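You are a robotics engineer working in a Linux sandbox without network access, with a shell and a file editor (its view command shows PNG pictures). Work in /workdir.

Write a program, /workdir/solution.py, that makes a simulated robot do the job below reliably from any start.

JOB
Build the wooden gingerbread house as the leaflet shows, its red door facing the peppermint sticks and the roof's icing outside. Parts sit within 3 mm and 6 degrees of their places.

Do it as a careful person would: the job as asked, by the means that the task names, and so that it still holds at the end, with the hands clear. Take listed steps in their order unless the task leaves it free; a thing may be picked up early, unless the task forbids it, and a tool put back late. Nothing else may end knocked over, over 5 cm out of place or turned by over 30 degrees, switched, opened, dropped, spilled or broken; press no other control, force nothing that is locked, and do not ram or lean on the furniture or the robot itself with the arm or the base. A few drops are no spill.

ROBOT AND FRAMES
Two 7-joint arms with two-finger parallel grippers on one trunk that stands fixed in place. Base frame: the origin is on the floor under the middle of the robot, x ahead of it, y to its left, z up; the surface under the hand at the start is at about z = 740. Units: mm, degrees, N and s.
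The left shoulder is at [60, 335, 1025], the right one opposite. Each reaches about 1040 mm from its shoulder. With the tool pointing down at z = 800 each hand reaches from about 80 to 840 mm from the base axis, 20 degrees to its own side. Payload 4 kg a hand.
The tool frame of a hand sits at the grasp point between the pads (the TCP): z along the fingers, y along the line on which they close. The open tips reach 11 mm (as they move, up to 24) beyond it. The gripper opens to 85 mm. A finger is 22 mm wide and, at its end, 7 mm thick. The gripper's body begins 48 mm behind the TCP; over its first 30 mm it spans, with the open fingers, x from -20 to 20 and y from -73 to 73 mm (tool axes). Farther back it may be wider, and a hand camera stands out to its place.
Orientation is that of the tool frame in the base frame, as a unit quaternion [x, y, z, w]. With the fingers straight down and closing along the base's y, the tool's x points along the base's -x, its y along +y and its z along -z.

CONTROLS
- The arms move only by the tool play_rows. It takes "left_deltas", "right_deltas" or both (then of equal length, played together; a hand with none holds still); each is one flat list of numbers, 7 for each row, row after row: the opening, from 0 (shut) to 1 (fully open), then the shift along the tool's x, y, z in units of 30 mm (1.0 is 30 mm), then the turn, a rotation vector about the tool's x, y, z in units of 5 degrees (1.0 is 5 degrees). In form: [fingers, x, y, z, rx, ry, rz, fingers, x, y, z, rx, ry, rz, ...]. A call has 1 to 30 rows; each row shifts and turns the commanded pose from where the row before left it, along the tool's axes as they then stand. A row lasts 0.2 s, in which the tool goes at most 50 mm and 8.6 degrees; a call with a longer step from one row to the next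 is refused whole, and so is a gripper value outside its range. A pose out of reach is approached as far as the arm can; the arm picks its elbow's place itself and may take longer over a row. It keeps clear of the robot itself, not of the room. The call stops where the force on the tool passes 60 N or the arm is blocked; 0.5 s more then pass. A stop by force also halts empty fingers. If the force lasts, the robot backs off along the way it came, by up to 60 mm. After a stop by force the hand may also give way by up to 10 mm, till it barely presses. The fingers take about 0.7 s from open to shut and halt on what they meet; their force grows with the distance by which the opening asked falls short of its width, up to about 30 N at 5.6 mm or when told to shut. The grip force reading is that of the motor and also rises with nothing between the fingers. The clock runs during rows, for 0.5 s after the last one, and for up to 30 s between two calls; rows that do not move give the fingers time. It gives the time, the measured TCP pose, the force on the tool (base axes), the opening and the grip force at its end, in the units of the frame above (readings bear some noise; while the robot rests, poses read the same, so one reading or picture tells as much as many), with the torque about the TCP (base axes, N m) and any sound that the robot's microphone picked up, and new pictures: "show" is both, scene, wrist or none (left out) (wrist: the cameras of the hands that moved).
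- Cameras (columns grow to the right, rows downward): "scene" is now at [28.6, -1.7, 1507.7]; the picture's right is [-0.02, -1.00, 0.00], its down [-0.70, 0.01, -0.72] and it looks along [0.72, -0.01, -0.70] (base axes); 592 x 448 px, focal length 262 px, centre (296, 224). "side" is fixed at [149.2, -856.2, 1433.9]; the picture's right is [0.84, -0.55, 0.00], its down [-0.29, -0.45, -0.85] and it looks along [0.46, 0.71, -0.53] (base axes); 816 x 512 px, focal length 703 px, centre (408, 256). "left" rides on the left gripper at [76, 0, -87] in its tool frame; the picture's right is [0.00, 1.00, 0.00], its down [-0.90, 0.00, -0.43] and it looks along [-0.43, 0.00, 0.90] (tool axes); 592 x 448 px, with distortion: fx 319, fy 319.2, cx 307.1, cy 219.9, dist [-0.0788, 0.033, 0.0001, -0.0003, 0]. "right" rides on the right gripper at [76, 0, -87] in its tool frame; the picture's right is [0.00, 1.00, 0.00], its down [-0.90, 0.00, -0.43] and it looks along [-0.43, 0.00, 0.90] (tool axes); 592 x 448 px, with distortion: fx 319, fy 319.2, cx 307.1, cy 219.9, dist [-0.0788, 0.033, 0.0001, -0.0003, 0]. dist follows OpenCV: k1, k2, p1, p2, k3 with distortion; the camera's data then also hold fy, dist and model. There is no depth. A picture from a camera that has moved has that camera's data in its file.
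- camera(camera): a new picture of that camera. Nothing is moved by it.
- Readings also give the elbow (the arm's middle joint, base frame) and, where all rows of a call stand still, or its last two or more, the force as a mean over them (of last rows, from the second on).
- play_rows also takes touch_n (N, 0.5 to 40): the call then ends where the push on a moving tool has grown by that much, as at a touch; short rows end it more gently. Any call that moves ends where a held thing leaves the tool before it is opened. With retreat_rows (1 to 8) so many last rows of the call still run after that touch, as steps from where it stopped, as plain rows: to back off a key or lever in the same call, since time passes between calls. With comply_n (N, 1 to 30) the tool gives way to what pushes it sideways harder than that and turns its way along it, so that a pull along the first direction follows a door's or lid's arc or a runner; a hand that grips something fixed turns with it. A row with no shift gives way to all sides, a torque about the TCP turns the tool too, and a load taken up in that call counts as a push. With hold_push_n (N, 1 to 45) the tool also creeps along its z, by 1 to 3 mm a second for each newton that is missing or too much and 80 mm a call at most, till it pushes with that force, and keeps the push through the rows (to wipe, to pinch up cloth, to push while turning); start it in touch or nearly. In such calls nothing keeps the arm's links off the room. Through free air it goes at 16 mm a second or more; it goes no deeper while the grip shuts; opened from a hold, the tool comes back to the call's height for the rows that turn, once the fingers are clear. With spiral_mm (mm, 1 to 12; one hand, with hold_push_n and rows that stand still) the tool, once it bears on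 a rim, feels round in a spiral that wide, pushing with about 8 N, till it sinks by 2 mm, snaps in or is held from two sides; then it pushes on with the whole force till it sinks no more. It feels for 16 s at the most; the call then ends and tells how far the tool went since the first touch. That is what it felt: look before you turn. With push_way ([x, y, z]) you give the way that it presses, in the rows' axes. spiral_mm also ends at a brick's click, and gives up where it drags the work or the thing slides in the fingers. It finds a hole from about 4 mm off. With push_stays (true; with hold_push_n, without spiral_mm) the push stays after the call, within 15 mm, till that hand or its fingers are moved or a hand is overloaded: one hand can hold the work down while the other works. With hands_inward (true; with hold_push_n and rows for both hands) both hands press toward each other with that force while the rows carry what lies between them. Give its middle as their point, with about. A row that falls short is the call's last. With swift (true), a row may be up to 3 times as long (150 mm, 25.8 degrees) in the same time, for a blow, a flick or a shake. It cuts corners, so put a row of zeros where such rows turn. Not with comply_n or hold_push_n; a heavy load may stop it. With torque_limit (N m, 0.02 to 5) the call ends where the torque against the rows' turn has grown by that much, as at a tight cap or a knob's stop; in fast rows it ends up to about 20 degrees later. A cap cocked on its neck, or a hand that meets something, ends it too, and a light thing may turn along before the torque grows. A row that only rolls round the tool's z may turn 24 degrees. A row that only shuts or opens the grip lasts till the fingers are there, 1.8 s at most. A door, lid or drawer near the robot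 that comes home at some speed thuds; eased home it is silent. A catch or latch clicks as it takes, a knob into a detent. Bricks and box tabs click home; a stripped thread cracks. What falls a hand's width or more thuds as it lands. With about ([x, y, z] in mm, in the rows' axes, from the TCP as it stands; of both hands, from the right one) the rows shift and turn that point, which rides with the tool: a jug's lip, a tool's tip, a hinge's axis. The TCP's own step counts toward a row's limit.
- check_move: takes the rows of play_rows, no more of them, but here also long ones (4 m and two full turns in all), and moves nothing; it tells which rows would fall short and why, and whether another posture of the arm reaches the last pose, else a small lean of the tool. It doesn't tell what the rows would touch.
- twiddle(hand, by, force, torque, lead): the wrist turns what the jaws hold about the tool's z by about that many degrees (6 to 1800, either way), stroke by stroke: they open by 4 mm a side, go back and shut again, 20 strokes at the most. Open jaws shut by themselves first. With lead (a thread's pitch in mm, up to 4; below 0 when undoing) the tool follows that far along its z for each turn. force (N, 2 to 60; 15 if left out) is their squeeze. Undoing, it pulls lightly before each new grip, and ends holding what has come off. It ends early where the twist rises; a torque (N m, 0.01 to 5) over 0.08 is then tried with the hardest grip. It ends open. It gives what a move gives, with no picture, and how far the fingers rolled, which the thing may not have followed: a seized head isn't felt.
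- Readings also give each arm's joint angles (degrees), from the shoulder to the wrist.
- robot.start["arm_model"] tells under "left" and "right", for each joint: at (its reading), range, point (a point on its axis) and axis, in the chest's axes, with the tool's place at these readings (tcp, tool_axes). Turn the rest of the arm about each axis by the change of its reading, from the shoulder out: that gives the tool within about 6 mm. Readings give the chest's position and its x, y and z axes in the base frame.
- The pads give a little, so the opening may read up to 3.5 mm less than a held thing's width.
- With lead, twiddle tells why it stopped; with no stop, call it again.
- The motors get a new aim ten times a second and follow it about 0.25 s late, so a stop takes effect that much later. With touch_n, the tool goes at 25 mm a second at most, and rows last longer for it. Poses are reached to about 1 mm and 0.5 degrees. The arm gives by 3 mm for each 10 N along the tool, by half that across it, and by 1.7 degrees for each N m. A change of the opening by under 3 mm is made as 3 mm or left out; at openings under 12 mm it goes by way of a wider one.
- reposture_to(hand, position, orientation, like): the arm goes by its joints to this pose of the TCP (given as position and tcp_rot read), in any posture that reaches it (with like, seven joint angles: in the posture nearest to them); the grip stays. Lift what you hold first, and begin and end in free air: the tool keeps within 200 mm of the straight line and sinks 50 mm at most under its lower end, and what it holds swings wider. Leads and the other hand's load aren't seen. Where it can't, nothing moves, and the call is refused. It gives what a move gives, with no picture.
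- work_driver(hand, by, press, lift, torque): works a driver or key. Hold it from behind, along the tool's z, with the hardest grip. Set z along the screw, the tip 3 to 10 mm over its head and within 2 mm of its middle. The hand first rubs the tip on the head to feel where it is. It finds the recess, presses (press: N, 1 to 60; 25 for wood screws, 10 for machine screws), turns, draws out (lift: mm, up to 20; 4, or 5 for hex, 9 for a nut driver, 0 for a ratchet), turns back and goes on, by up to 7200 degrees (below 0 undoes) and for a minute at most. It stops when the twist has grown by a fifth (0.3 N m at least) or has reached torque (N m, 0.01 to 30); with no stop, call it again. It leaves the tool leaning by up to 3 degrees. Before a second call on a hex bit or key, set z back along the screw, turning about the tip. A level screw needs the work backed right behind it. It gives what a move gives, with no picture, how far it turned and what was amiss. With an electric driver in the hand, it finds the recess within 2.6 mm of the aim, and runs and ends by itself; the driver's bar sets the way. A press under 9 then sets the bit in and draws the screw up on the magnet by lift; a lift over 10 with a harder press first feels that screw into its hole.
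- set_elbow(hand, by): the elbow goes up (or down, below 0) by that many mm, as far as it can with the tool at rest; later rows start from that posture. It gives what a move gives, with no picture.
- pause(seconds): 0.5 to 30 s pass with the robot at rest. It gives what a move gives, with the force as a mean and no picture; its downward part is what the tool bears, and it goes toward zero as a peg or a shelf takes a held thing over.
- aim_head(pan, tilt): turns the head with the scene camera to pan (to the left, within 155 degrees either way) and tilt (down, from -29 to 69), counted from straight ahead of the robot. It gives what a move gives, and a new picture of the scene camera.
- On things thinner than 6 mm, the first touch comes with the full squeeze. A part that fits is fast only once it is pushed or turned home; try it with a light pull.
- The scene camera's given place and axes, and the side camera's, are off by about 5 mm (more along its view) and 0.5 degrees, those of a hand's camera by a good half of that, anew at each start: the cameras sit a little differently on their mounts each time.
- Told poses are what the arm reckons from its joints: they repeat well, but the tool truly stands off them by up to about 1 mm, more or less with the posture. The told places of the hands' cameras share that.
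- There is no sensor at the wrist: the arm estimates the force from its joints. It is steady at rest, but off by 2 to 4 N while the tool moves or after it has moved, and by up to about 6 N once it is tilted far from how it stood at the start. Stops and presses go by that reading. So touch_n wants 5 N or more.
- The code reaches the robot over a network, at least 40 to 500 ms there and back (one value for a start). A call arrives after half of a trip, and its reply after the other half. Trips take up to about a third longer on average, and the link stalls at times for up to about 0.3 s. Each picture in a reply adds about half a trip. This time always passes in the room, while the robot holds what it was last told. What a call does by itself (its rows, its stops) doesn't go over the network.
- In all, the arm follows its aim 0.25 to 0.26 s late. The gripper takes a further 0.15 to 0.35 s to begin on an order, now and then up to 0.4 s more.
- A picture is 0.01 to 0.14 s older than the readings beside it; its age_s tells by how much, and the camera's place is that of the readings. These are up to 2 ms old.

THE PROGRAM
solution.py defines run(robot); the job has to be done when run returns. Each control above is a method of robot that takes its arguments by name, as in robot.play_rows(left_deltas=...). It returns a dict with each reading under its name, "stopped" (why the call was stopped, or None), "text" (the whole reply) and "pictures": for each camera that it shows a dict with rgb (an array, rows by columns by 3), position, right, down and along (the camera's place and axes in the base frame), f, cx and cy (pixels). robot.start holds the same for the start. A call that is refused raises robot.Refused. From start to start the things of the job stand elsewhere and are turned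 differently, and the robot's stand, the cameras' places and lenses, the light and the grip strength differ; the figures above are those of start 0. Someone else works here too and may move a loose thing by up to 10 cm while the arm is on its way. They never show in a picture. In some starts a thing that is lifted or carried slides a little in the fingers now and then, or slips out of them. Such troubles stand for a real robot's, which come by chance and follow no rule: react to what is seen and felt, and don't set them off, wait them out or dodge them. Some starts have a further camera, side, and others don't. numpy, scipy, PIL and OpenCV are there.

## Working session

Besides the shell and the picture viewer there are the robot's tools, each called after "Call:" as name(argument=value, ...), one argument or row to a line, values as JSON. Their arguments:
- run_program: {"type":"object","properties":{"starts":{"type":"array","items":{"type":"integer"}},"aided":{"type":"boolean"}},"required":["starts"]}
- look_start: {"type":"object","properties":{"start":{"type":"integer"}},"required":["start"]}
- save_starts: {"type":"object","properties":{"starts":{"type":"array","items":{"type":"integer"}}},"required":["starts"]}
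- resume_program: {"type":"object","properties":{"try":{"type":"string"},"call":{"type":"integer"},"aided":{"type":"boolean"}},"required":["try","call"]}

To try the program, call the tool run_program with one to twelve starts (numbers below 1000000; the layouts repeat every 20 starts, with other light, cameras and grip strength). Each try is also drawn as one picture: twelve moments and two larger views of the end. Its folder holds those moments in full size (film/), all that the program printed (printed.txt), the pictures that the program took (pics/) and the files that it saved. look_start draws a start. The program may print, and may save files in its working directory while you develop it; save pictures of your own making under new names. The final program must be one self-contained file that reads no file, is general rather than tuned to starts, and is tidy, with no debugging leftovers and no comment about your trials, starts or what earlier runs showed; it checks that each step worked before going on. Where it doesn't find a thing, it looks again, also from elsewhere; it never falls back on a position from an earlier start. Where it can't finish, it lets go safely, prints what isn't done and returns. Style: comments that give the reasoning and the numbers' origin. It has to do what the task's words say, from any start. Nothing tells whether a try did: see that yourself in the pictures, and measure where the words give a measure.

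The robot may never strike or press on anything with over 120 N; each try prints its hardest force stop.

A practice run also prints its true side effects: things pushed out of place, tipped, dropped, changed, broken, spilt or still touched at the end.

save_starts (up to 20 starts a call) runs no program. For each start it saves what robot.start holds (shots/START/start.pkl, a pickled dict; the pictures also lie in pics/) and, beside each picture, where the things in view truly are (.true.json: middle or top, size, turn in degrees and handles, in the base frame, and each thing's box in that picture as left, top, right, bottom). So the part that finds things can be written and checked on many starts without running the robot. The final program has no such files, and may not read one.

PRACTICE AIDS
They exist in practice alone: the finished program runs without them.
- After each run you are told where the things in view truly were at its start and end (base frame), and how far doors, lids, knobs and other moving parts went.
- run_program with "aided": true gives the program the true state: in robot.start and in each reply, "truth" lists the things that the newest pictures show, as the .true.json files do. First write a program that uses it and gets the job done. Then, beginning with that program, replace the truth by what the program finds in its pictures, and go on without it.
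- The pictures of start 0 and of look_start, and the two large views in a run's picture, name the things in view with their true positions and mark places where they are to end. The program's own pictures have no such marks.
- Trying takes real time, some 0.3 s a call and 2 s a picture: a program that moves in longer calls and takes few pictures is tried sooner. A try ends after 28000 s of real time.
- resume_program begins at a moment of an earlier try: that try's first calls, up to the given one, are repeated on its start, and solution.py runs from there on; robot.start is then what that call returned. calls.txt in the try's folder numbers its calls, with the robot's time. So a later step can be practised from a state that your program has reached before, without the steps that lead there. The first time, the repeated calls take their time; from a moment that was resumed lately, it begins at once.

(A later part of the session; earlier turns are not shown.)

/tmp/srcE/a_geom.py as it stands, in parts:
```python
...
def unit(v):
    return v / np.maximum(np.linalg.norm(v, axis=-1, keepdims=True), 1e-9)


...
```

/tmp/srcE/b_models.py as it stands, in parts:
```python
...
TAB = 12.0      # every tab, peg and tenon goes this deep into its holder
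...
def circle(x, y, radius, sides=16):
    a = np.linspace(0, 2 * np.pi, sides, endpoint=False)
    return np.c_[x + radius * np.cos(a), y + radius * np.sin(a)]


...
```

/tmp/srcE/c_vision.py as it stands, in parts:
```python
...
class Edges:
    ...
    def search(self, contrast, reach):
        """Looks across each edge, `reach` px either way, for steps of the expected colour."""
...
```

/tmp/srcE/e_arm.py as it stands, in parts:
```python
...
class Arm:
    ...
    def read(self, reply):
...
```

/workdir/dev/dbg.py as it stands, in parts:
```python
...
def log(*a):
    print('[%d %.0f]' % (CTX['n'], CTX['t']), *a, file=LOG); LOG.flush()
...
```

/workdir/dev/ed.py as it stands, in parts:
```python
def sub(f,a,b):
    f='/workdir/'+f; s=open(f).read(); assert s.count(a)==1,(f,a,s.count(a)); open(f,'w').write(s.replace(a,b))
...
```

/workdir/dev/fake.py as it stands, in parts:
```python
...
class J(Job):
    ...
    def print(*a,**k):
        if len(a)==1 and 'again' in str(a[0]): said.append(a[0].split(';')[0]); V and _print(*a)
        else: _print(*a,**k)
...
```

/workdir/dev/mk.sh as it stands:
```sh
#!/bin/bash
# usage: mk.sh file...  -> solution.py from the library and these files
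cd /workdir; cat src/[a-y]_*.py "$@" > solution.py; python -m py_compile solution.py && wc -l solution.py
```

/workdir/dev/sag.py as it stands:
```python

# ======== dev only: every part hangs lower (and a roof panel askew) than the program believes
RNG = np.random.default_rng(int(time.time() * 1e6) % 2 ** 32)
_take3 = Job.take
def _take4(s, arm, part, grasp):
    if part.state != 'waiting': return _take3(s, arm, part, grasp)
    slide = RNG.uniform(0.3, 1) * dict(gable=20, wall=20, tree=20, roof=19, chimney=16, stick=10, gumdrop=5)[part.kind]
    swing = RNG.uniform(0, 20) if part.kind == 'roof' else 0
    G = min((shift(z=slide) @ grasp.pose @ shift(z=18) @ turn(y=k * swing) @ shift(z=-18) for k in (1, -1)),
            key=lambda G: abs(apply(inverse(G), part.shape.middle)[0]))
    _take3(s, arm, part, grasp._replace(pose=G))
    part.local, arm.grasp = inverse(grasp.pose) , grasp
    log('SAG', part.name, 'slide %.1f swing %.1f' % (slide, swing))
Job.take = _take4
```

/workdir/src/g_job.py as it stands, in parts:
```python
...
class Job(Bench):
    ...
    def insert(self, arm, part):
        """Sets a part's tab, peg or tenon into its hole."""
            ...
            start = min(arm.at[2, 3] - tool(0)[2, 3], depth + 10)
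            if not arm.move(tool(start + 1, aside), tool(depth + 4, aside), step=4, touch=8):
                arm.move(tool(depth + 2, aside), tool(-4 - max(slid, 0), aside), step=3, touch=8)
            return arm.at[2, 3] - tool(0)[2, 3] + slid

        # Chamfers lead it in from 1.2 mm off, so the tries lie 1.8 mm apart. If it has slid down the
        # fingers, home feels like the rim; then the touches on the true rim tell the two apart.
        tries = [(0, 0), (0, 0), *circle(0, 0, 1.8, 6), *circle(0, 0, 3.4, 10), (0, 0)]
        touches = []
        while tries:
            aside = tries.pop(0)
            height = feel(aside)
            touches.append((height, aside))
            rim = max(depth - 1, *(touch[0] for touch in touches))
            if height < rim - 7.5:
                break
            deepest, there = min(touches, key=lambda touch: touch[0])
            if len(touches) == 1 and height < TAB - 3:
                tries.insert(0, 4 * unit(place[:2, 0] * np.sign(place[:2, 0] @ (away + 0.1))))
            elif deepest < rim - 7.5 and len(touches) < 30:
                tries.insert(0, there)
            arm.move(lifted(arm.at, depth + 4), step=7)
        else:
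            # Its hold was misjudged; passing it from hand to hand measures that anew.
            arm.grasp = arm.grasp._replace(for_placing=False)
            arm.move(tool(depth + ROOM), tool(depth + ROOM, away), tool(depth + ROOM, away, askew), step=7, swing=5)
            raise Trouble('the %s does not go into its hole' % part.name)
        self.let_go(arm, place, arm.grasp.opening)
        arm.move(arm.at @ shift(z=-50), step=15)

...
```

```bash
cd /workdir; cat src/e_arm.py; cat dev/dbg.py | head -80
```

```text
# ---------------------------------------------------------------- moving

class Trouble(Exception):
    """A step didn't go as planned; the caller looks again and decides what to do."""


class Shortfall(Trouble):
    """From its present posture the arm can't get to its aim."""


class Failure(Exception):
    """The job can't be finished."""


def hand_pose(position, yaw, lean=(0, 0)):
    """Fingers down, turned by `yaw` about the vertical, then leaned by a level rotation vector."""
    return pose(position) @ turn(*lean) @ turn(z=yaw) @ FINGERS_DOWN


class Arm:
    """One arm with its gripper and its camera."""

    # A posture well inside all joint ranges, elbow up and outward (the two arms read alike
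    # in mirrored postures). With the elbow straight up the arm may flip over at its shoulder.
    POSTURE = [-15.0, 38.0, -55.0, 95.0, 32.0, 65.0, 55.0]
    # The camera in the tool's frame, as the robot's description gives it.
    CAMERA = shift(76.2, 0, -86.9) @ turn(y=-25.45) @ turn(z=90)

    def __init__(self, robot, name):
        self.robot, self.name = robot, name
        self.side = 1 if name == 'left' else -1
        self.hand = Body('hand', gripper(85), np.eye(4))
        # Corrections: of the arm's base, of the camera's mount and colours, and of the tool's told position.
        self.world, self.mount, self.white, self.offset = np.eye(4), np.eye(4), vec(200, 200, 200), np.zeros(3)
        self.load = self.grasp = None
        self.is_wound_up = True     # its joints may be far from POSTURE
        self.backdrop = None        # what the elbow has to keep off
        self.model = robot.start['arm_model'][name]
        self.chest = pose(robot.start['chest position'], np.transpose(robot.start['chest axes']))
        self.read(robot.start)
        self.opening = self.width

    @property
    def at(self):
        return self.hand.local

    def read(self, reply):
        self.width = reply[self.name + '_grip_width']
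        self.joints = np.array(reply[self.name + '_joint angles'])
        self.hand.local = self.world @ pose(self.offset + reply[self.name + '_position'],
                                            Rotation.from_quat(reply[self.name + '_tcp_rot']).as_matrix())
        self.hand.shape = gripper(int(np.clip(round(self.width), 0, 85)))
        if self.load and self.width < self.grasp.width - 4:      # the pads give by up to 3.5 mm
            part, self.load = self.load, None
            part.put(part.pose, None)
            part.state = 'lost'
            raise Trouble('the %s slipped out of the fingers' % part.name)
        return reply

    def steps(self, waypoints, step, swing):
        """Poses along straight lines through the waypoints, at most `step` mm and `swing` degrees apart."""
        poses = [self.at]
        for goal in waypoints:
            way, about = goal[:3, 3] - poses[-1][:3, 3], pose_step(inverse(poses[-1]) @ goal)[3:]
            count = int(max(1, np.ceil(np.linalg.norm(way) / step), np.ceil(np.linalg.norm(about) / swing)))
            poses += [pose(share * way) @ poses[-1] @ turn(*share * about) for share in np.arange(1, count + 1) / count]
        return poses[1:]

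    def deltas(self, poses):
        """One row to each pose. They count from the measured pose, which makes up for what the tool lags behind."""
        steps = (pose_step(inverse(A) @ B) for A, B in zip([self.at, *poses], poses))
        return {self.name + '_deltas': [float(value) for step in steps
                                        for value in (min(1, self.opening / 85), *step[:3] / 30, *step[3:] / 5)]}

    def can_follow(self, waypoints, then=(), at_ease=True):
        """Whether the arm gets through the waypoints, which may be thinned out, and on through the poses `then`."""
        if at_ease and not self.stays_at_ease([*waypoints, *then]):
            return False
        poses = self.steps([*waypoints[::-(len(waypoints) // 12 + 1)][::-1], *then], 400, 80)
        return 'would fall short' not in self.robot.check_move(**self.deltas(poses[:30]))['text']

    def linkage(self, joints):
        """At these joint angles: a point on each joint's axis, the axes, and the tool's pose."""
        T, points, axes = self.chest, [], []
        for point, axis, angle in zip(vec(*self.model['point']), vec(*self.model['axis']), joints - self.model['at']):
            points.append(apply(T, point))
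            axes.append(T[:3, :3] @ axis)
            T = T @ pose(point) @ turn(*axis * angle) @ pose(-point)
        return np.array(points), np.array(axes), T @ pose(self.model['tcp'], np.transpose(self.model['tool_axes']))

    def solve(self, joints, goal, rise=0):
        """The joint angles at the goal, coming from these. The arm turns its joints as little as it can, so a
        pseudo-inverse foretells them to a degree or two, as long as none of them comes to its end.
        With `rise` the elbow also goes up by so many mm, in the one way that leaves the tool at rest."""
        height = self.linkage(joints)[0][3, 2] + rise
        for _ in range(6 if rise else 2):
            points, axes, tool = self.linkage(joints)
            miss = pose_step(inverse(tool) @ goal).reshape(2, 3) @ tool[:3, :3].T
            rates = np.c_[np.radians(np.cross(axes, tool[:3, 3] - points)), axes].T
            joints = joints + np.clip(np.linalg.pinv(rates) @ miss.ravel(), -20, 20)
            if rise:
                idle = np.linalg.svd(rates)[2][-1]
                climb = np.radians(np.cross(axes[:3], points[3] - points[:3]))[:, 2] @ idle[:3]
                joints = joints + idle * np.clip((height - points[3, 2]) / climb, -8, 8)
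        return joints

    def excess(self, joints):
        """How far the worst joint is past its end; below 0 if all are inside their ranges."""
        low, high = np.transpose(self.model['range'])
        return max(*joints - high, *low - joints)

    def elbow_gap(self, joints):
        """How far the elbow is from the backdrop. To keep a joint from
        passing its end, the arm swings its elbow, by up to 5 mm for each degree."""
        elbow = apply(inverse(self.backdrop.pose), self.linkage(joints)[0][3:4])
        return self.backdrop.shape.heights(elbow)[0] - 5 * max(self.excess(joints), 0)

    def foresee(self, joints, poses):
        """The postures at these poses, for as long as the elbow has room. It is 55 mm
        in radius; where it is too near the wall already, it may at least go no nearer."""
        least, postures = min(90, self.elbow_gap(joints) - 3), []
        for goal in poses:
            joints = self.solve(joints, goal)
            if self.elbow_gap(joints) < least:
                break
            postures.append(joints)
        return postures

    def safe_stretch(self, poses):
        """As many of the poses as leave the elbow room; where there are none, the elbow is first swung up and in."""
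        for _ in range(4):
            if count := len(self.foresee(self.joints, poses)):
                return poses[:count]
            self.read(self.robot.set_elbow(hand=self.name, by=40))
        self.is_wound_up = True
        raise Shortfall('the %s elbow would meet the wall' % self.name)

    def stays_at_ease(self, waypoints):
        """Whether no joint comes to its end on this way and the wrist doesn't flip over; from such
        postures the arm may find no way back. Where it is strained already, it must get no worse."""
        poses, postures = [self.at, *self.steps(waypoints, 30, 7.5)], [self.joints]
        for _ in range(8):      # the elbow is swung as in safe_stretch
            postures += self.foresee(postures[-1], poses[len(postures):])
            if len(postures) == len(poses):
                strain = [max(self.excess(joints) + 3, 8 - joints[5]) for joints in postures]
                return max(strain) <= max(0, strain[0] + 1)
            postures[-1] = self.solve(postures[-1], poses[len(postures) - 1], 40)
        return False

    def move(self, *waypoints, step=40.0, swing=7.5, touch=None):
        """Goes through the waypoints. With `touch` (N) it stops at a touch and then gives True."""
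        poses, options = self.steps(waypoints, step, swing), dict(touch_n=touch) if touch else {}
        while poses:
            stretch = self.safe_stretch(poses[:30])
            stopped = self.read(self.robot.play_rows(**self.deltas(stretch), **options))['stopped']
            self.is_wound_up |= self.joints[1] < 12 or self.joints[5] < 0      # shoulder or wrist about to flip over
            if stopped and "row's line" in stopped:
                return True
            if stopped:
                raise Trouble(stopped)
            mm, degrees = apart(self.at, stretch[-1])
            if mm > 15 or degrees > 5:
                self.is_wound_up = True
                raise Shortfall('the %s hand fell short of its aim' % self.name)
            poses = poses[len(stretch):]
            poses[:1] = self.steps(poses[:1], step, swing)      # what it lags must not make the next row too long
        return False

    def grip(self, opening):
        self.opening = opening
        self.move(self.at)

    def reposture(self, goal):
        self.read(self.robot.reposture_to(hand=self.name, position=goal[:3, 3].tolist(), like=self.POSTURE,
                                          orientation=Rotation.from_matrix(goal[:3, :3]).as_quat().tolist()))
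        self.is_wound_up = False

    def look(self):
        """A picture, once the arm has stopped creeping. The camera's told pose repeats to 0.1 mm
        in any posture and the tool's only to 1 mm, so the tool's pose is taken from the camera's."""
        self.read(self.robot.pause(seconds=0.5))
        view = View(self.robot.camera(camera=self.name)['pictures'][self.name], self.mount, self.white, self.world)
        tool = view.told @ inverse(self.CAMERA)
        self.offset = self.offset + tool[:3, 3] - self.at[:3, 3]
        self.hand.local = tool
        return view

    def yaw_and_lean(self, T):
        """The arguments of hand_pose for T. The last joint can't pass its stop, which it meets when the
        hand is turned some 35 degrees inward from yaw 0, so yaw counts on from there."""
        axis = np.cross(-UP, T[:3, 2])
        lean = unit(axis) * np.degrees(np.arctan2(np.linalg.norm(axis), -T[2, 2]))
        level = turn(*-lean) @ T @ FINGERS_DOWN
        yaw = np.degrees(np.arctan2(level[1, 0], level[0, 0]))
        return self.side * ((self.side * yaw + 40) % 360 - 40), lean[:2]

    def outward_yaw(self, T):
        """The yaw toward the arm's own side; at 90 the last joint is at ease and the camera on the outside."""
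        return self.side * self.yaw_and_lean(T)[0]

    def between(self, A, B, mm=400, degrees=30):
        """Poses from A to B, at most so far apart, that turn the way which the last joint allows."""
        (yaw_a, lean_a), (yaw_b, lean_b) = self.yaw_and_lean(A), self.yaw_and_lean(B)
        way = B[:3, 3] - A[:3, 3]
        count = int(max(np.linalg.norm(way) / mm, np.linalg.norm([yaw_b - yaw_a, *(lean_b - lean_a)]) / degrees)) + 1
        return [hand_pose(A[:3, 3] + s * way, yaw_a + s * (yaw_b - yaw_a), lean_a + s * (lean_b - lean_a))
                for s in np.arange(count + 1) / count]


def calibrate(arm, base, sightings):
    """Finds how a hand's camera sits on its mount, and with that where the base is.

    The base stands level and still while the hand turns and leans over it. A sighting is a view,
    the base's pose as fitted to that view alone, and the fit's information.
    """
    start = base.pose
    unseen = np.diag([0.15 ** 2] * 3 + [0.04 ** 2] * 3)     # scatter of the told camera poses

    def misses(x):
        out = [x[:3] / 4, x[3:6] / 0.4, pose_step(start @ step_pose(x[6:]))[3:5] / 0.02]
        for view, seen, information in sightings:
            expected = view.pose @ inverse(view.told @ step_pose(x[:6])) @ start @ step_pose(x[6:])
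            root = np.linalg.cholesky(np.linalg.inv(information + np.eye(6) * 1e-3) + unseen)
            out.append(np.linalg.solve(root, pose_step(inverse(seen) @ expected)))
        return np.concatenate(out)

    x = least_squares(misses, np.zeros(12), loss='soft_l1').x
    arm.mount = step_pose(x[:6])
    base.put(start @ step_pose(x[6:]), None)
    return abs(misses(x)[8:]).max()

# ======== dev only: logging
import sys, traceback
LOG = open('log.txt', 'w')
CTX = dict(truth=None, t=0, n=0)
def log(*a):
    print('[%d %.0f]' % (CTX['n'], CTX['t']), *a, file=LOG); LOG.flush()
_dump = Rec._dump
def _dump2(s, x):
    _dump(s, x); n, kw, r = x
    if n != 'start': CTX['n'] += 1
    if isinstance(r, dict):
        CTX['t'] = r.get('time_s', CTX['t'])
        if r.get('truth') and r.get('pictures'): CTX['truth'] = r['truth']
        if r.get('stopped') and "row's line" not in r['stopped']: log('STOPPED', r['stopped'])
        snd = [l for l in r.get('text', '').split('\n') if 'sound' in l or 'heard' in l]
        if snd: log('SOUND', snd)
        if n == 'check_move' and 'would fall short' in r['text']: log('CHECK', r['text'][:300].replace('\n', ' | '))
Rec._dump = _dump2
def truth_of(b):
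    key = {'wall': 'side wall', 'roof': 'roof', 'stick': 'stick', 'tree': 'tree'}.get(getattr(b, 'kind', ''), 'slotted' if 'block' in b.name else b.name)
    c = [t for t in CTX['truth'] or [] if key in t['name']]
    if not c: return ''
    t = min(c, key=lambda t: np.linalg.norm(t['centre'] - b.middle))
    return 'truth-model %s yaw %s tilt %s' % (t['centre'] - b.middle, t['yaw'], t['tilt'])
_fit = Fit.__init__
QUIET = [0]
def _fit2(s, body, *a, **k):
    _fit(s, body, *a, **k)
    if not QUIET[0]: log('   fit', body.name, 'match %.2f n %d' % (s.match, s.count), s.step, truth_of(body))
Fit.__init__ = _fit2
_move = Arm.move
def _move2(s, *w, **k):
    r = _move(s, *w, **k)
    log('   move', s.name, k.get('touch') or '', 'TOUCH' if r else '', 'at', s.at[:3, 3], 'err', s.at[:3, 3] - w[-1][:3, 3], '%.2f' % apart(s.at, w[-1])[1], 'w', s.width, 'q', s.joints.round().astype(int))
    return r
Arm.move = _move2
def _wrap(name):
    f = getattr(Job, name)
    def g(s, *a, **k):
        log(name, *[x.name for x in a if hasattr(x, 'name')])
        t = time.process_time()
        try:
            r = f(s, *a, **k)
        except (Trouble, s.robot.Refused) as e:
            log('TROUBLE in', name, e); raise
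        if isinstance(r, (bool, np.bool_, float)): log('  ->', name, r)
        if time.process_time() - t > 8: log('  cpu', name, '%.0f' % (time.process_time() - t))
        return r
    setattr(Job, name, g)
for _n in ('calibrate', 'pick', 'insert', 'lay_roof', 'look_at_load', 'take', 'fetch', 'poke', 'drag', 'hand_over', 'measure_hold', 'straighten',
           'inspect', 'find', 'look_closely', 'verify', 'set_down', 'loose_grasps'): _wrap(_n)
_cal = calibrate
def calibrate(arm, base, s):
    r = _cal(arm, base, s); log('MOUNT', arm.name, pose_step(arm.mount), 'base', pose_step(base.pose), 'worst %.1f' % r, arm.white); return r
_best = best_fit
def best_fit(part, *a):
    QUIET[0] += 1
    try: f = _best(part, *a)
    finally: QUIET[0] -= 1
    log('   best', part.name, 'match %.2f n %d' % (f.match, f.count), 'at', part.middle, 'tilt %.0f' % np.degrees(np.arccos(np.clip(part.pose[2, 2], -1, 1))), truth_of(part))
    return f
_take = Job.take
def _take2(s, arm, part, grasp):
    y, l = arm.yaw_and_lean(part.pose @ grasp.pose)
    log('   GRASP', 'w %.0f/%.0f tip %s yaw %.0f lean %s' % (grasp.width, grasp.opening, apply(grasp.pose, (0, 0, finger_tip(grasp.width))).round(), y, l.round()), 'placing' * grasp.for_placing)
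    return _take(s, arm, part, grasp)
Job.take = _take2
_job_init = Job.__init__
def _job_init2(s, robot):
    _job_init(s, Rec(robot))
Job.__init__ = _job_init2
_run = run
def run(robot):
    try:
        _run(robot)
    except Exception as e:
        log('CRASH', traceback.format_exc()); print('CRASH', repr(e)[:200])
    finally:
        print('time %.0f calls %d' % (CTX['t'], CTX['n']))
```

```bash
cd /workdir; cat > /tmp/e.py <<'EOF'
exec(open('/workdir/dev/ed.py').read())
sub(G, """        touches = []
        while tries:
""", """        touches, is_found = [], False
        while tries:
""")
sub(G, """            deepest, there = min(touches, key=lambda touch: touch[0])
            if len(touches) == 1 and height < TAB - 3:
                tries.insert(0, 4 * unit(place[:2, 0] * np.sign(place[:2, 0] @ (away + 0.1))))
            elif deepest < rim - 7.5 and len(touches) < 30:
                tries.insert(0, there)
""", """            deep = [touch[1] for touch in touches if touch[0] < rim - 7.5]
            if len(touches) == 1 and height < max(TAB - 3, slid + 3):
                tries.insert(0, 4 * unit(place[:2, 0] * np.sign(place[:2, 0] @ (away + 0.1))))
            elif deep and not is_found:     # back to the hole, but not for ever: each push on the rim shifts the part
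                tries, is_found = [np.mean(deep, axis=0), *deep[:2], *circle(*np.mean(deep, axis=0), 1.2, 4)], True
""")
EOF
python /tmp/e.py; grep -n "def circle" -A4 src/*.py; grep -n "^TAB" src/*.py; grep -n "TAB =\|TAB," src/b_models.py | head -3; dev/mk.sh dev/rec.py dev/dbg.py dev/sag.py; awk 'length>120' src/*.py
```

```text
src/b_models.py:62:def circle(x, y, radius, sides=16):
src/b_models.py-63-    a = np.linspace(0, 2 * np.pi, sides, endpoint=False)
src/b_models.py-64-    return np.c_[x + radius * np.cos(a), y + radius * np.sin(a)]
src/b_models.py-65-
src/b_models.py-66-
src/b_models.py:15:TAB = 12.0      # every tab, peg and tenon goes this deep into its holder
15:TAB = 12.0      # every tab, peg and tenon goes this deep into its holder
238:    return Shape([box('ginger', (-3, 3), (-62.3, 62.3), (-TAB, top - 11)), batten, *ridge], [Print(0, -3, *icing)])
245:                  box('brick', (-8, 8), (-7, 7), (-TAB, 17.5)),
2295 solution.py
```

```bash
cd /workdir; for s in 206 179 180 195; do echo == $s; python - <<EOF
import re
sag=None
for l in open('runs/053_start$s/log.txt'):
    m=re.search(r'SAG (.*) slide ([\d.]+) swing ([\d.]+)',l)
    if m:
        if sag: print(sag, est, 'touches', n)
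        sag=m.groups(); est=[]; n=0
    m=re.search(r'-> look_at_load ([-\d.e]+)',l)
    if m and sag: est.append(round(float(m.group(1)),1))
    if sag and 'TOUCH' in l: n+=1
print(sag, est, 'touches', n)
EOF
done
```

```text
== 206
('window gable', '13.0', '0.0') [15.1] touches 5
('door gable', '12.4', '0.0') [13.4] touches 4
('right wall', '17.6', '0.0') [18.2] touches 5
('left wall', '9.7', '0.0') [9.5] touches 7
('right roof panel', '17.6', '15.3') [26.0] touches 1
('left roof panel', '15.8', '10.3') [18.9] touches 1
('chimney', '13.7', '0.0') [13.9] touches 1
('left stick', '9.0', '0.0') [9.6] touches 4
('right stick', '3.2', '0.0') [3.7] touches 3
('left tree', '10.3', '0.0') [9.6] touches 4
('right tree', '16.5', '0.0') [16.3] touches 2
('red gumdrop', '2.8', '0.0') [1.7] touches 1
('yellow gumdrop', '2.8', '0.0') [0.0] touches 3
('green gumdrop', '2.7', '0.0') [2.3] touches 1
== 179
('window gable', '17.1', '0.0') [23.4, 1.1] touches 4
('door gable', '20.0', '0.0') [17.1] touches 8
('right wall', '16.2', '0.0') [15.7] touches 4
('left wall', '8.7', '0.0') [8.9] touches 3
('right roof panel', '10.3', '5.6') [12.7] touches 1
('left roof panel', '10.4', '16.8') [15.7] touches 1
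('chimney', '10.3', '0.0') [15.4] touches 1
('left stick', '6.9', '0.0') [7.0] touches 3
('right stick', '4.8', '0.0') [5.2] touches 3
('left tree', '8.5', '0.0') [8.3] touches 3
('right tree', '10.4', '0.0') [11.7] touches 8
('red gumdrop', '4.8', '0.0') [4.8] touches 3
('yellow gumdrop', '2.3', '0.0') [0.0] touches 1
('green gumdrop', '2.2', '0.0') [1.0] touches 1
== 180
('window gable', '16.9', '0.0') [18.0] touches 8
('door gable', '15.9', '0.0') [16.6] touches 7
('right wall', '7.9', '0.0') [7.3] touches 3
('left wall', '6.7', '0.0') [7.0] touches 3
('right roof panel', '16.2', '12.0') [19.6] touches 1
('left roof panel', '10.8', '9.8') [14.3] touches 1
('chimney', '7.0', '0.0') [7.2] touches 1
('left stick', '7.5', '0.0') [7.5] touches 3
('right stick', '8.6', '0.0') [8.7] touches 3
('left tree', '17.0', '0.0') [16.6] touches 4
('right tree', '16.9', '0.0') [17.0] touches 8
('red gumdrop', '4.5', '0.0') [3.7] touches 3
('yellow gumdrop', '1.7', '0.0') [1.6] touches 1
('green gumdrop', '2.3', '0.0') [1.9] touches 1
== 195
('window gable', '13.3', '0.0') [14.6, 0.0] touches 43
('door gable', '8.8', '0.0') [10.2] touches 3
('right wall', '6.9', '0.0') [9.4] touches 3
('left wall', '15.6', '0.0') [15.9] touches 8
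('right roof panel', '16.8', '2.0') [17.6] touches 1
('left roof panel', '15.9', '17.2') [22.2, 0.3] touches 2
('chimney', '15.0', '0.0') [15.7] touches 1
('left stick', '7.9', '0.0') [7.7] touches 3
('right stick', '4.6', '0.0') [4.7] touches 3
('left tree', '14.2', '0.0') [14.6] touches 4
('right tree', '6.4', '0.0') [5.8] touches 3
('red gumdrop', '2.5', '0.0') [2.6] touches 3
('yellow gumdrop', '4.0', '0.0') [0.0] touches 1
('green gumdrop', '2.7', '0.0') [1.5] touches 1
```

Call:
run_program(
  starts=[195,179,183,188],
  aided=true,
)

```text
start 195: the program ran to its end; ended at 1292 s after 707 calls; force stops 0; side effects: none; picture: runs/054_start195/film.png
truly, at the start (base frame, mm): door gable middle [562.0, 350.0, 825.0], turned -90.0 degrees; window gable middle [614.0, 350.0, 825.0], turned -90.0 degrees; side wall panel middle [514.0, 350.0, 799.0], turned -90.0 degrees; side wall panel middle [464.0, 350.0, 799.0], turned -90.0 degrees; roof panel middle [617.0, -150.0, 801.0], turned -90.0 degrees; roof panel middle [567.0, -150.0, 801.0], turned -90.0 degrees; chimney middle [504.0, -150.0, 792.0], turned -90.0 degrees; fir tree middle [409.0, 390.0, 802.0], turned -90.0 degrees; fir tree middle [409.0, 310.0, 802.0], turned -90.0 degrees; peppermint stick middle [464.0, -95.0, 790.0], turned -90.0 degrees; peppermint stick middle [464.0, -205.0, 790.0], turned -90.0 degrees; red gumdrop middle [409.0, -205.0, 777.0], turned -90.0 degrees; yellow gumdrop middle [409.0, -95.0, 777.0], turned -90.0 degrees; green gumdrop middle [409.0, -150.0, 777.0], turned -90.0 degrees; slotted block middle [509.0, 350.0, 763.0], turned -90.0 degrees; slotted block middle [509.0, -150.0, 763.0], turned -90.0 degrees
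truly, at the end (base frame, mm): door gable middle [479.0, 100.0, 827.0], turned -89.0 degrees; window gable middle [571.0, 101.0, 827.0], turned -89.0 degrees; side wall panel middle [526.0, 51.0, 801.0], turned -179.0 degrees; side wall panel middle [524.0, 151.0, 801.0], turned 1.0 degrees; roof panel middle [525.0, 134.0, 865.0], turned -179.0 degrees; roof panel middle [525.0, 68.0, 865.0], turned 1.0 degrees; chimney middle [525.0, 101.0, 902.0], turned -89.0 degrees; fir tree middle [475.0, 2.0, 804.0], turned -90.0 degrees; fir tree middle [471.0, 198.0, 804.0], turned -89.0 degrees; peppermint stick middle [447.0, 131.0, 792.0], turned 1.0 degrees; peppermint stick middle [449.0, 68.0, 792.0], turned 1.0 degrees; red gumdrop middle [418.0, 179.0, 779.0], turned -29.0 degrees; yellow gumdrop middle [415.0, 99.0, 779.0], turned 1.0 degrees; green gumdrop middle [421.0, 19.0, 779.0], turned 17.0 degrees; slotted block middle [509.0, 350.0, 763.0], turned -90.0 degrees; slotted block middle [509.0, -150.0, 763.0], turned -90.0 degrees
the left wall does not go into its hole; trying again
The house is built.
time 1292 calls 707

start 179: the program ran to its end; ended at 832 s after 597 calls; force stops 0; side effects: none; picture: runs/054_start179/film.png
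truly, at the start (base frame, mm): door gable middle [462.0, 150.0, 825.0], turned -90.0 degrees; window gable middle [514.0, 150.0, 825.0], turned -90.0 degrees; side wall panel middle [414.0, 150.0, 799.0], turned -90.0 degrees; side wall panel middle [364.0, 150.0, 799.0], turned -90.0 degrees; roof panel middle [517.0, -350.0, 801.0], turned -90.0 degrees; roof panel middle [467.0, -350.0, 801.0], turned -90.0 degrees; chimney middle [404.0, -350.0, 792.0], turned -90.0 degrees; fir tree middle [309.0, 190.0, 802.0], turned -90.0 degrees; fir tree middle [309.0, 110.0, 802.0], turned -90.0 degrees; peppermint stick middle [364.0, -295.0, 790.0], turned -90.0 degrees; peppermint stick middle [364.0, -405.0, 790.0], turned -90.0 degrees; red gumdrop middle [309.0, -405.0, 777.0], turned -90.0 degrees; yellow gumdrop middle [309.0, -295.0, 777.0], turned -90.0 degrees; green gumdrop middle [309.0, -350.0, 777.0], turned -90.0 degrees; slotted block middle [409.0, -350.0, 763.0], turned -90.0 degrees; snow base middle [399.0, -100.0, 764.0], turned -90.0 degrees
truly, at the end (base frame, mm): door gable middle [381.0, -100.0, 827.0], turned -90.0 degrees; window gable middle [474.0, -100.0, 827.0], turned -90.0 degrees; side wall panel middle [429.0, -150.0, 801.0], turned -180.0 degrees; side wall panel middle [429.0, -50.0, 801.0], turned -180.0 degrees; roof panel middle [429.0, -67.0, 865.0], turned 180.0 degrees; roof panel middle [428.0, -132.0, 865.0], turned 0.0 degrees; chimney middle [428.0, -100.0, 902.0], turned -90.0 degrees; fir tree middle [377.0, -198.0, 804.0], turned -90.0 degrees; fir tree middle [377.0, -2.0, 804.0], turned -90.0 degrees; peppermint stick middle [352.0, -68.0, 792.0], turned -6.0 degrees; peppermint stick middle [352.0, -132.0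, 792.0], turned 0.0 degrees; red gumdrop middle [323.0, -20.0, 779.0], turned -30.0 degrees; yellow gumdrop middle [319.0, -99.0, 779.0], turned -2.0 degrees; green gumdrop middle [323.0, -179.0, 779.0], turned 15.0 degrees; slotted block middle [409.0, 150.0, 763.0], turned -90.0 degrees; slotted block middle [409.0, -350.0, 763.0], turned -90.0 degrees
The house is built.
time 832 calls 597

start 183: the program ran to its end; ended at 784 s after 481 calls; force stops 0; side effects: none; picture: runs/054_start183/film.png
truly, at the start (base frame, mm): door gable middle [512.0, 350.0, 825.0], turned -90.0 degrees; window gable middle [564.0, 350.0, 825.0], turned -90.0 degrees; side wall panel middle [464.0, 350.0, 799.0], turned -90.0 degrees; side wall panel middle [414.0, 350.0, 799.0], turned -90.0 degrees; roof panel middle [567.0, -150.0, 801.0], turned -90.0 degrees; roof panel middle [517.0, -150.0, 801.0], turned -90.0 degrees; chimney middle [454.0, -150.0, 792.0], turned -90.0 degrees; fir tree middle [359.0, 390.0, 802.0], turned -90.0 degrees; fir tree middle [359.0, 310.0, 802.0], turned -90.0 degrees; peppermint stick middle [414.0, -95.0, 790.0], turned -90.0 degrees; peppermint stick middle [414.0, -205.0, 790.0], turned -90.0 degrees; red gumdrop middle [359.0, -205.0, 777.0], turned -90.0 degrees; yellow gumdrop middle [359.0, -95.0, 777.0], turned -90.0 degrees; green gumdrop middle [359.0, -150.0, 777.0], turned -90.0 degrees; slotted block middle [459.0, 350.0, 763.0], turned -90.0 degrees; slotted block middle [459.0, -150.0, 763.0], turned -90.0 degrees
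truly, at the end (base frame, mm): door gable middle [432.0, 100.0, 827.0], turned -90.0 degrees; window gable middle [524.0, 100.0, 827.0], turned -90.0 degrees; side wall panel middle [479.0, 50.0, 801.0], turned 180.0 degrees; side wall panel middle [479.0, 150.0, 801.0], turned -180.0 degrees; roof panel middle [479.0, 133.0, 865.0], turned -180.0 degrees; roof panel middle [478.0, 67.0, 865.0], turned 0.0 degrees; chimney middle [479.0, 100.0, 902.0], turned -90.0 degrees; fir tree middle [427.0, 2.0, 804.0], turned -90.0 degrees; fir tree middle [427.0, 198.0, 804.0], turned -90.0 degrees; peppermint stick middle [402.0, 132.0, 792.0], turned 0.0 degrees; peppermint stick middle [402.0, 68.0, 792.0], turned 0.0 degrees; red gumdrop middle [373.0, 180.0, 779.0], turned -30.0 degrees; yellow gumdrop middle [369.0, 101.0, 779.0], turned 0.0 degrees; green gumdrop middle [373.0, 20.0, 779.0], turned 15.0 degrees; slotted block middle [459.0, 350.0, 763.0], turned -90.0 degrees; slotted block middle [459.0, -150.0, 763.0], turned -90.0 degrees
The house is built.
time 783 calls 481

start 188: the program ran to its end; ended at 970 s after 619 calls; force stops 0; side effects: none; picture: runs/054_start188/film.png
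truly, at the start (base frame, mm): door gable middle [512.0, 250.0, 825.0], turned -90.0 degrees; window gable middle [564.0, 250.0, 825.0], turned -90.0 degrees; side wall panel middle [464.0, 250.0, 799.0], turned -90.0 degrees; side wall panel middle [414.0, 250.0, 799.0], turned -90.0 degrees; roof panel middle [567.0, -250.0, 801.0], turned -90.0 degrees; roof panel middle [517.0, -250.0, 801.0], turned -90.0 degrees; chimney middle [454.0, -250.0, 792.0], turned -90.0 degrees; fir tree middle [359.0, 290.0, 802.0], turned -90.0 degrees; fir tree middle [359.0, 210.0, 802.0], turned -90.0 degrees; peppermint stick middle [414.0, -195.0, 790.0], turned -90.0 degrees; peppermint stick middle [414.0, -305.0, 790.0], turned -90.0 degrees; red gumdrop middle [359.0, -305.0, 777.0], turned -90.0 degrees; yellow gumdrop middle [359.0, -195.0, 777.0], turned -90.0 degrees; green gumdrop middle [359.0, -250.0, 777.0], turned -90.0 degrees; slotted block middle [459.0, -250.0, 763.0], turned -90.0 degrees; slotted block middle [459.0, 250.0, 763.0], turned -90.0 degrees
truly, at the end (base frame, mm): door gable middle [432.0, 0.0, 827.0], turned -90.0 degrees; window gable middle [525.0, 0.0, 827.0], turned -90.0 degrees; side wall panel middle [479.0, -50.0, 801.0], turned -180.0 degrees; side wall panel middle [479.0, 50.0, 801.0], turned -180.0 degrees; roof panel middle [479.0, 32.0, 865.0], turned -180.0 degrees; roof panel middle [478.0, -33.0, 865.0], turned 0.0 degrees; chimney middle [478.0, 0.0, 902.0], turned -90.0 degrees; fir tree middle [427.0, -98.0, 804.0], turned -90.0 degrees; fir tree middle [427.0, 98.0, 804.0], turned -90.0 degrees; peppermint stick middle [402.0, 32.0, 792.0], turned 0.0 degrees; peppermint stick middle [402.0, -32.0, 792.0], turned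 0.0 degrees; red gumdrop middle [373.0, 79.0, 779.0], turned -31.0 degrees; yellow gumdrop middle [369.0, 0.0, 779.0], turned 0.0 degrees; green gumdrop middle [373.0, -80.0, 779.0], turned 15.0 degrees; slotted block middle [460.0, 250.0, 763.0], turned -90.0 degrees; slotted block middle [459.0, -250.0, 763.0], turned -90.0 degrees
The house is built.
time 970 calls 619
```

```bash
cd /workdir; cat > dev/sagsum.py <<'EOF'
import re,sys,glob
for f in sorted(glob.glob('runs/%s_*/log.txt'%sys.argv[1])):
    out=[];sag=None
    for l in open(f):
        m=re.search(r'SAG (.*) slide ([\d.]+) swing ([\d.]+)',l)
        if m:
            if sag: out.append('%s %s>%s t%d'%(sag[0].split()[-1][:5],sag[1],est,n))
            sag=m.groups(); est=[]; n=0
        m=re.search(r'-> look_at_load ([-\d.e]+)',l)
        if m and sag: est.append(round(float(m.group(1)),1))
        if sag and 'TOUCH' in l: n+=1
    out.append('%s %s>%s t%d'%(sag[0].split()[-1][:5],sag[1],est,n)); print(f,'; '.join(out))
EOF
python dev/sagsum.py 054; n=$(grep -n "SAG left wall" runs/054_start195/log.txt | cut -d: -f1); sed -n "$n,+90p" runs/054_start195/log.txt | grep -v "move left [ 8]  *at" | cut -c1-170
```

```text
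runs/054_start179/log.txt gable 15.9>[22.9] t2; gable 15.7>[16.6] t3; wall 10.6>[11.5] t3; wall 10.3>[9.8] t3; panel 18.0>[23.4] t1; panel 6.9>[11.7, -0.3] t2; chimn 7.1>[8.0] t1; stick 5.8>[4.8] t3; stick 5.5>[4.8] t3; tree 16.1>[16.5] t3; tree 17.6>[17.0] t3; gumdr 2.2>[1.5] t1; gumdr 2.6>[3.2] t3; gumdr 1.5>[0.4] t1
runs/054_start183/log.txt gable 14.1>[14.5] t3; gable 7.4>[7.5] t3; wall 10.4>[9.9] t3; wall 6.3>[5.6] t3; panel 6.6>[10.7] t1; panel 17.2>[16.5] t1; chimn 15.6>[16.6] t1; stick 5.0>[5.7] t3; stick 3.7>[3.3] t3; tree 6.0>[6.2] t3; tree 16.3>[16.1] t3; gumdr 4.6>[4.5] t3; gumdr 4.4>[3.4] t3; gumdr 4.9>[4.4] t3
runs/054_start188/log.txt gable 13.8>[15.1] t3; gable 8.1>[9.8] t3; wall 12.9>[18.8] t2; wall 18.3>[17.8] t3; panel 16.4>[18.2] t1; panel 18.2>[22.7, 0.2] t2; chimn 6.3>[6.5] t1; stick 7.0>[6.9] t3; stick 6.2>[6.8] t3; tree 18.4>[17.9] t3; tree 6.0>[6.1] t3; gumdr 4.0>[2.7] t3; gumdr 3.0>[1.0] t2; gumdr 4.6>[3.5] t3
runs/054_start195/log.txt gable 15.9>[17.1] t3; gable 7.7>[9.1] t3; wall 7.9>[8.6] t3; wall 15.7>[16.5, 1.9] t19; panel 18.3>[20.5] t1; panel 6.0>[8.2] t1; chimn 9.8>[8.6] t1; stick 5.6>[4.1] t3; stick 4.5>[4.2] t3; tree 18.2>[19.0] t3; tree 12.3>[12.9] t3; gumdr 2.9>[2.6] t1; gumdr 2.5>[0.0] t1; gumdr 4.6>[4.0] t3
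[166 316] SAG left wall slide 15.7 swing 0.0
[167 317] insert left left wall
[171 325]    fit snow base match 0.98 n 312 [-0.2   0.21  0.39  0.    0.    0.02] truth-model [-0.14 -1.57 -0.95] yaw -90.0 tilt 0
[173 331] look_at_load left
[175 332]    fit left wall match 0.47 n 64 [-0.04  0.    5.13  0.14 -0.03  0.25] truth-model [-2.13 -1.41 -9.17] yaw -180.0 tilt 0
[175 332]    fit left wall match 0.49 n 61 [-0.04  0.    5.5   0.08 -1.19  0.24] truth-model [-2.51 -1.42 -8.8 ] yaw -180.0 tilt 0
[175 332]    fit left wall match 0.65 n 55 [ 0.   -0.03  4.99  0.04 -0.6   0.27] truth-model [-2.32 -1.4  -5.31] yaw -180.0 tilt 0
[175 332]    fit left wall match 0.72 n 53 [ 0.02 -0.04  3.31  0.04 -0.42  0.25] truth-model [-2.26 -1.39 -3.  ] yaw -180.0 tilt 0
[175 332]    fit left wall match 0.75 n 48 [ 0.02  0.01  1.23  0.03 -0.17  0.18] truth-model [-2.15 -1.43 -1.07] yaw -180.0 tilt 0
[175 332]    fit left wall match 0.98 n 48 [ 0.27 -0.03  0.54  0.01 -1.05  0.23] truth-model [-2.45 -1.39  2.23] yaw -180.0 tilt 0
[175 332]    fit snow base match 0.99 n 231 [ 0.45  0.02 -0.61  0.    0.   -0.02] truth-model [-0.59 -1.59 -0.33] yaw -90.0 tilt 0
[175 332]   -> look_at_load 16.53310676539229
[177 337]    move left 8 TOUCH at [531.75 151.7  856.6 ] err [ 1.66  0.21 29.21] 0.50 w 6.0 q [-10  51 -56  88  45  66 124]
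[180 342]    move left 8 TOUCH at [531.65 151.7  856.1 ] err [ 1.56  0.21 28.71] 0.51 w 6.0 q [-10  51 -56  88  45  66 124]
[183 348]    move left 8 TOUCH at [533.05 151.29 855.  ] err [ 1.16 -0.19 27.61] 0.20 w 6.0 q [ -9  51 -56  88  45  66 124]
[186 353]    move left 8 TOUCH at [532.65 152.19 855.2 ] err [ 1.66 -0.85 27.81] 0.23 w 6.0 q [-10  51 -56  88  44  66 124]
[189 360]    move left 8 TOUCH at [530.36 152.7  855.7 ] err [ 1.16 -0.34 28.31] 0.56 w 6.0 q [-10  51 -56  89  44  65 124]
[192 365]    move left 8 TOUCH at [529.65 151.21 855.8 ] err [ 1.36 -0.28 28.41] 0.27 w 6.0 q [ -9  51 -55  88  44  66 124]
[195 372]    move left 8 TOUCH at [529.25 150.41 856.  ] err [ 0.06  0.48 28.61] 0.29 w 6.0 q [ -9  51 -55  88  44  65 124]
[198 377]    move left 8 TOUCH at [532.15 150.4  854.6 ] err [ 1.16  0.47 27.21] 0.45 w 6.0 q [ -9  51 -55  88  44  66 124]
[201 383]    move left 8 TOUCH at [533.65 151.29 853.1 ] err [ 0.16 -0.18 25.71] 0.45 w 6.0 q [ -9  51 -54  87  43  66 125]
[204 389]    move left 8 TOUCH at [533.46 153.79 858.2 ] err [ 0.61  0.31 30.81] 0.56 w 6.0 q [ -9  50 -54  88  43  66 125]
[207 394]    move left 8 TOUCH at [532.06 154.99 858.31] err [ 0.91  0.28 30.91] 0.34 w 6.0 q [-10  50 -55  88  43  65 126]
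[210 399]    move left 8 TOUCH at [531.66 154.9  858.21] err [ 2.61  0.18 30.81] 0.38 w 6.0 q [ -9  50 -54  88  43  65 125]
[213 405]    move left 8 TOUCH at [529.56 153.8  858.  ] err [ 2.21  0.32 30.61] 0.82 w 6.0 q [ -9  50 -54  89  43  64 124]
[216 411]    move left 8 TOUCH at [529.05 151.41 853.4 ] err [ 2.36 -0.08 26.01] 0.29 w 6.0 q [ -9  50 -54  89  43  64 125]
[219 417]    move left 8 TOUCH at [528.54 149.31 858.  ] err [ 1.2  -0.18 30.61] 0.23 w 6.0 q [ -9  50 -54  88  42  65 125]
[222 422]    move left 8 TOUCH at [529.34 147.8  858.2 ] err [ 0.3  -0.45 30.81] 0.31 w 6.0 q [ -8  50 -54  88  42  65 125]
[225 427]    move left 8 TOUCH at [531.14 148.   858.1 ] err [-0.   -0.25 30.71] 0.47 w 6.0 q [ -8  50 -53  87  42  66 126]
[228 432]    move left 8 TOUCH at [532.94 149.59 858.1 ] err [ 0.1   0.11 30.71] 0.31 w 6.0 q [ -8  50 -53  88  42  65 126]
[231 439]    move left 8 TOUCH at [530.65 151.7  853.1 ] err [ 0.56  0.22 25.71] 0.39 w 6.0 q [ -8  50 -53  89  42  64 126]
[233 443] TROUBLE in insert the left wall does not go into its hole
[233 443] hand_over left
[235 446] SIDESTEP left [-0.   -0.01 10.3 ] left wall
[240 461]    move right   at [ 523.2  -110.57  944.3 ] err [-0.75  1.11  0.21] 0.17 w 22.4 q [-44  52 -65 112 -17  20 114]
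[244 465]    best left wall match 0.80 n 138 at [538.73 -22.53 904.28] tilt 46 truth-model [-0.73 -0.47 -0.28] yaw 72.0 tilt 47
[245 467]    move right   at [536.6  -71.67 910.77] err [ 0.06  0.55 -0.01] 0.13 w 22.4 q [-41  68 -67 109 -15  18 120]
[247 468]    fit left wall match 0.83 n 199 [ 0.02 -0.09  0.41 -0.68 -0.04 -0.  ] truth-model [-0.63 -0.81 -0.5 ] yaw 72.0 tilt 47
[247 468]    fit left wall match 0.90 n 133 [-0.08  0.01  0.13 -0.    0.   -0.01] truth-model [-0.67 -0.88 -0.37] yaw 72.0 tilt 47
[247 468]    GRASP w 6/22 tip [ -0. -26.  16.] yaw -78 lean [ 63. -11.] 
[247 468] take right left wall
[248 470]    move right   at [536.68 -72.54 910.21] err [ 0.02 -0.65 -0.1 ] 0.58 w 22.4 q [-41  69 -67 108 -14  19 121]
[249 473]    move right 10  at [541.48 -41.14 894.21] err [-0.44 -0.37 -0.96] 0.29 w 22.4 q [-36  71 -67 108 -14  14 120]
[250 475]    move right 10  at [543.18 -32.24 891.31] err [-0.24 -0.36  0.46] 0.29 w 21.9 q [-35  72 -67 107 -14  13 120]
[251 476]    move right   at [543.08 -32.44 891.21] err [-0.1 -0.2 -0.1] 0.55 w 6.0 q [-35  72 -67 108 -14  13 120]
```

```bash
cd /workdir; dev/mk.sh; awk 'length>120' solution.py; grep -n -i -E "open\(|pickle|truth|debug|trial|start [0-9]" solution.py; python -m pyflakes solution.py 2>/dev/null | head; cp solution.py keep/solution_055.py; rm -rf keep/src_055; cp -r src keep/src_055
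```

```text
2144 solution.py
```

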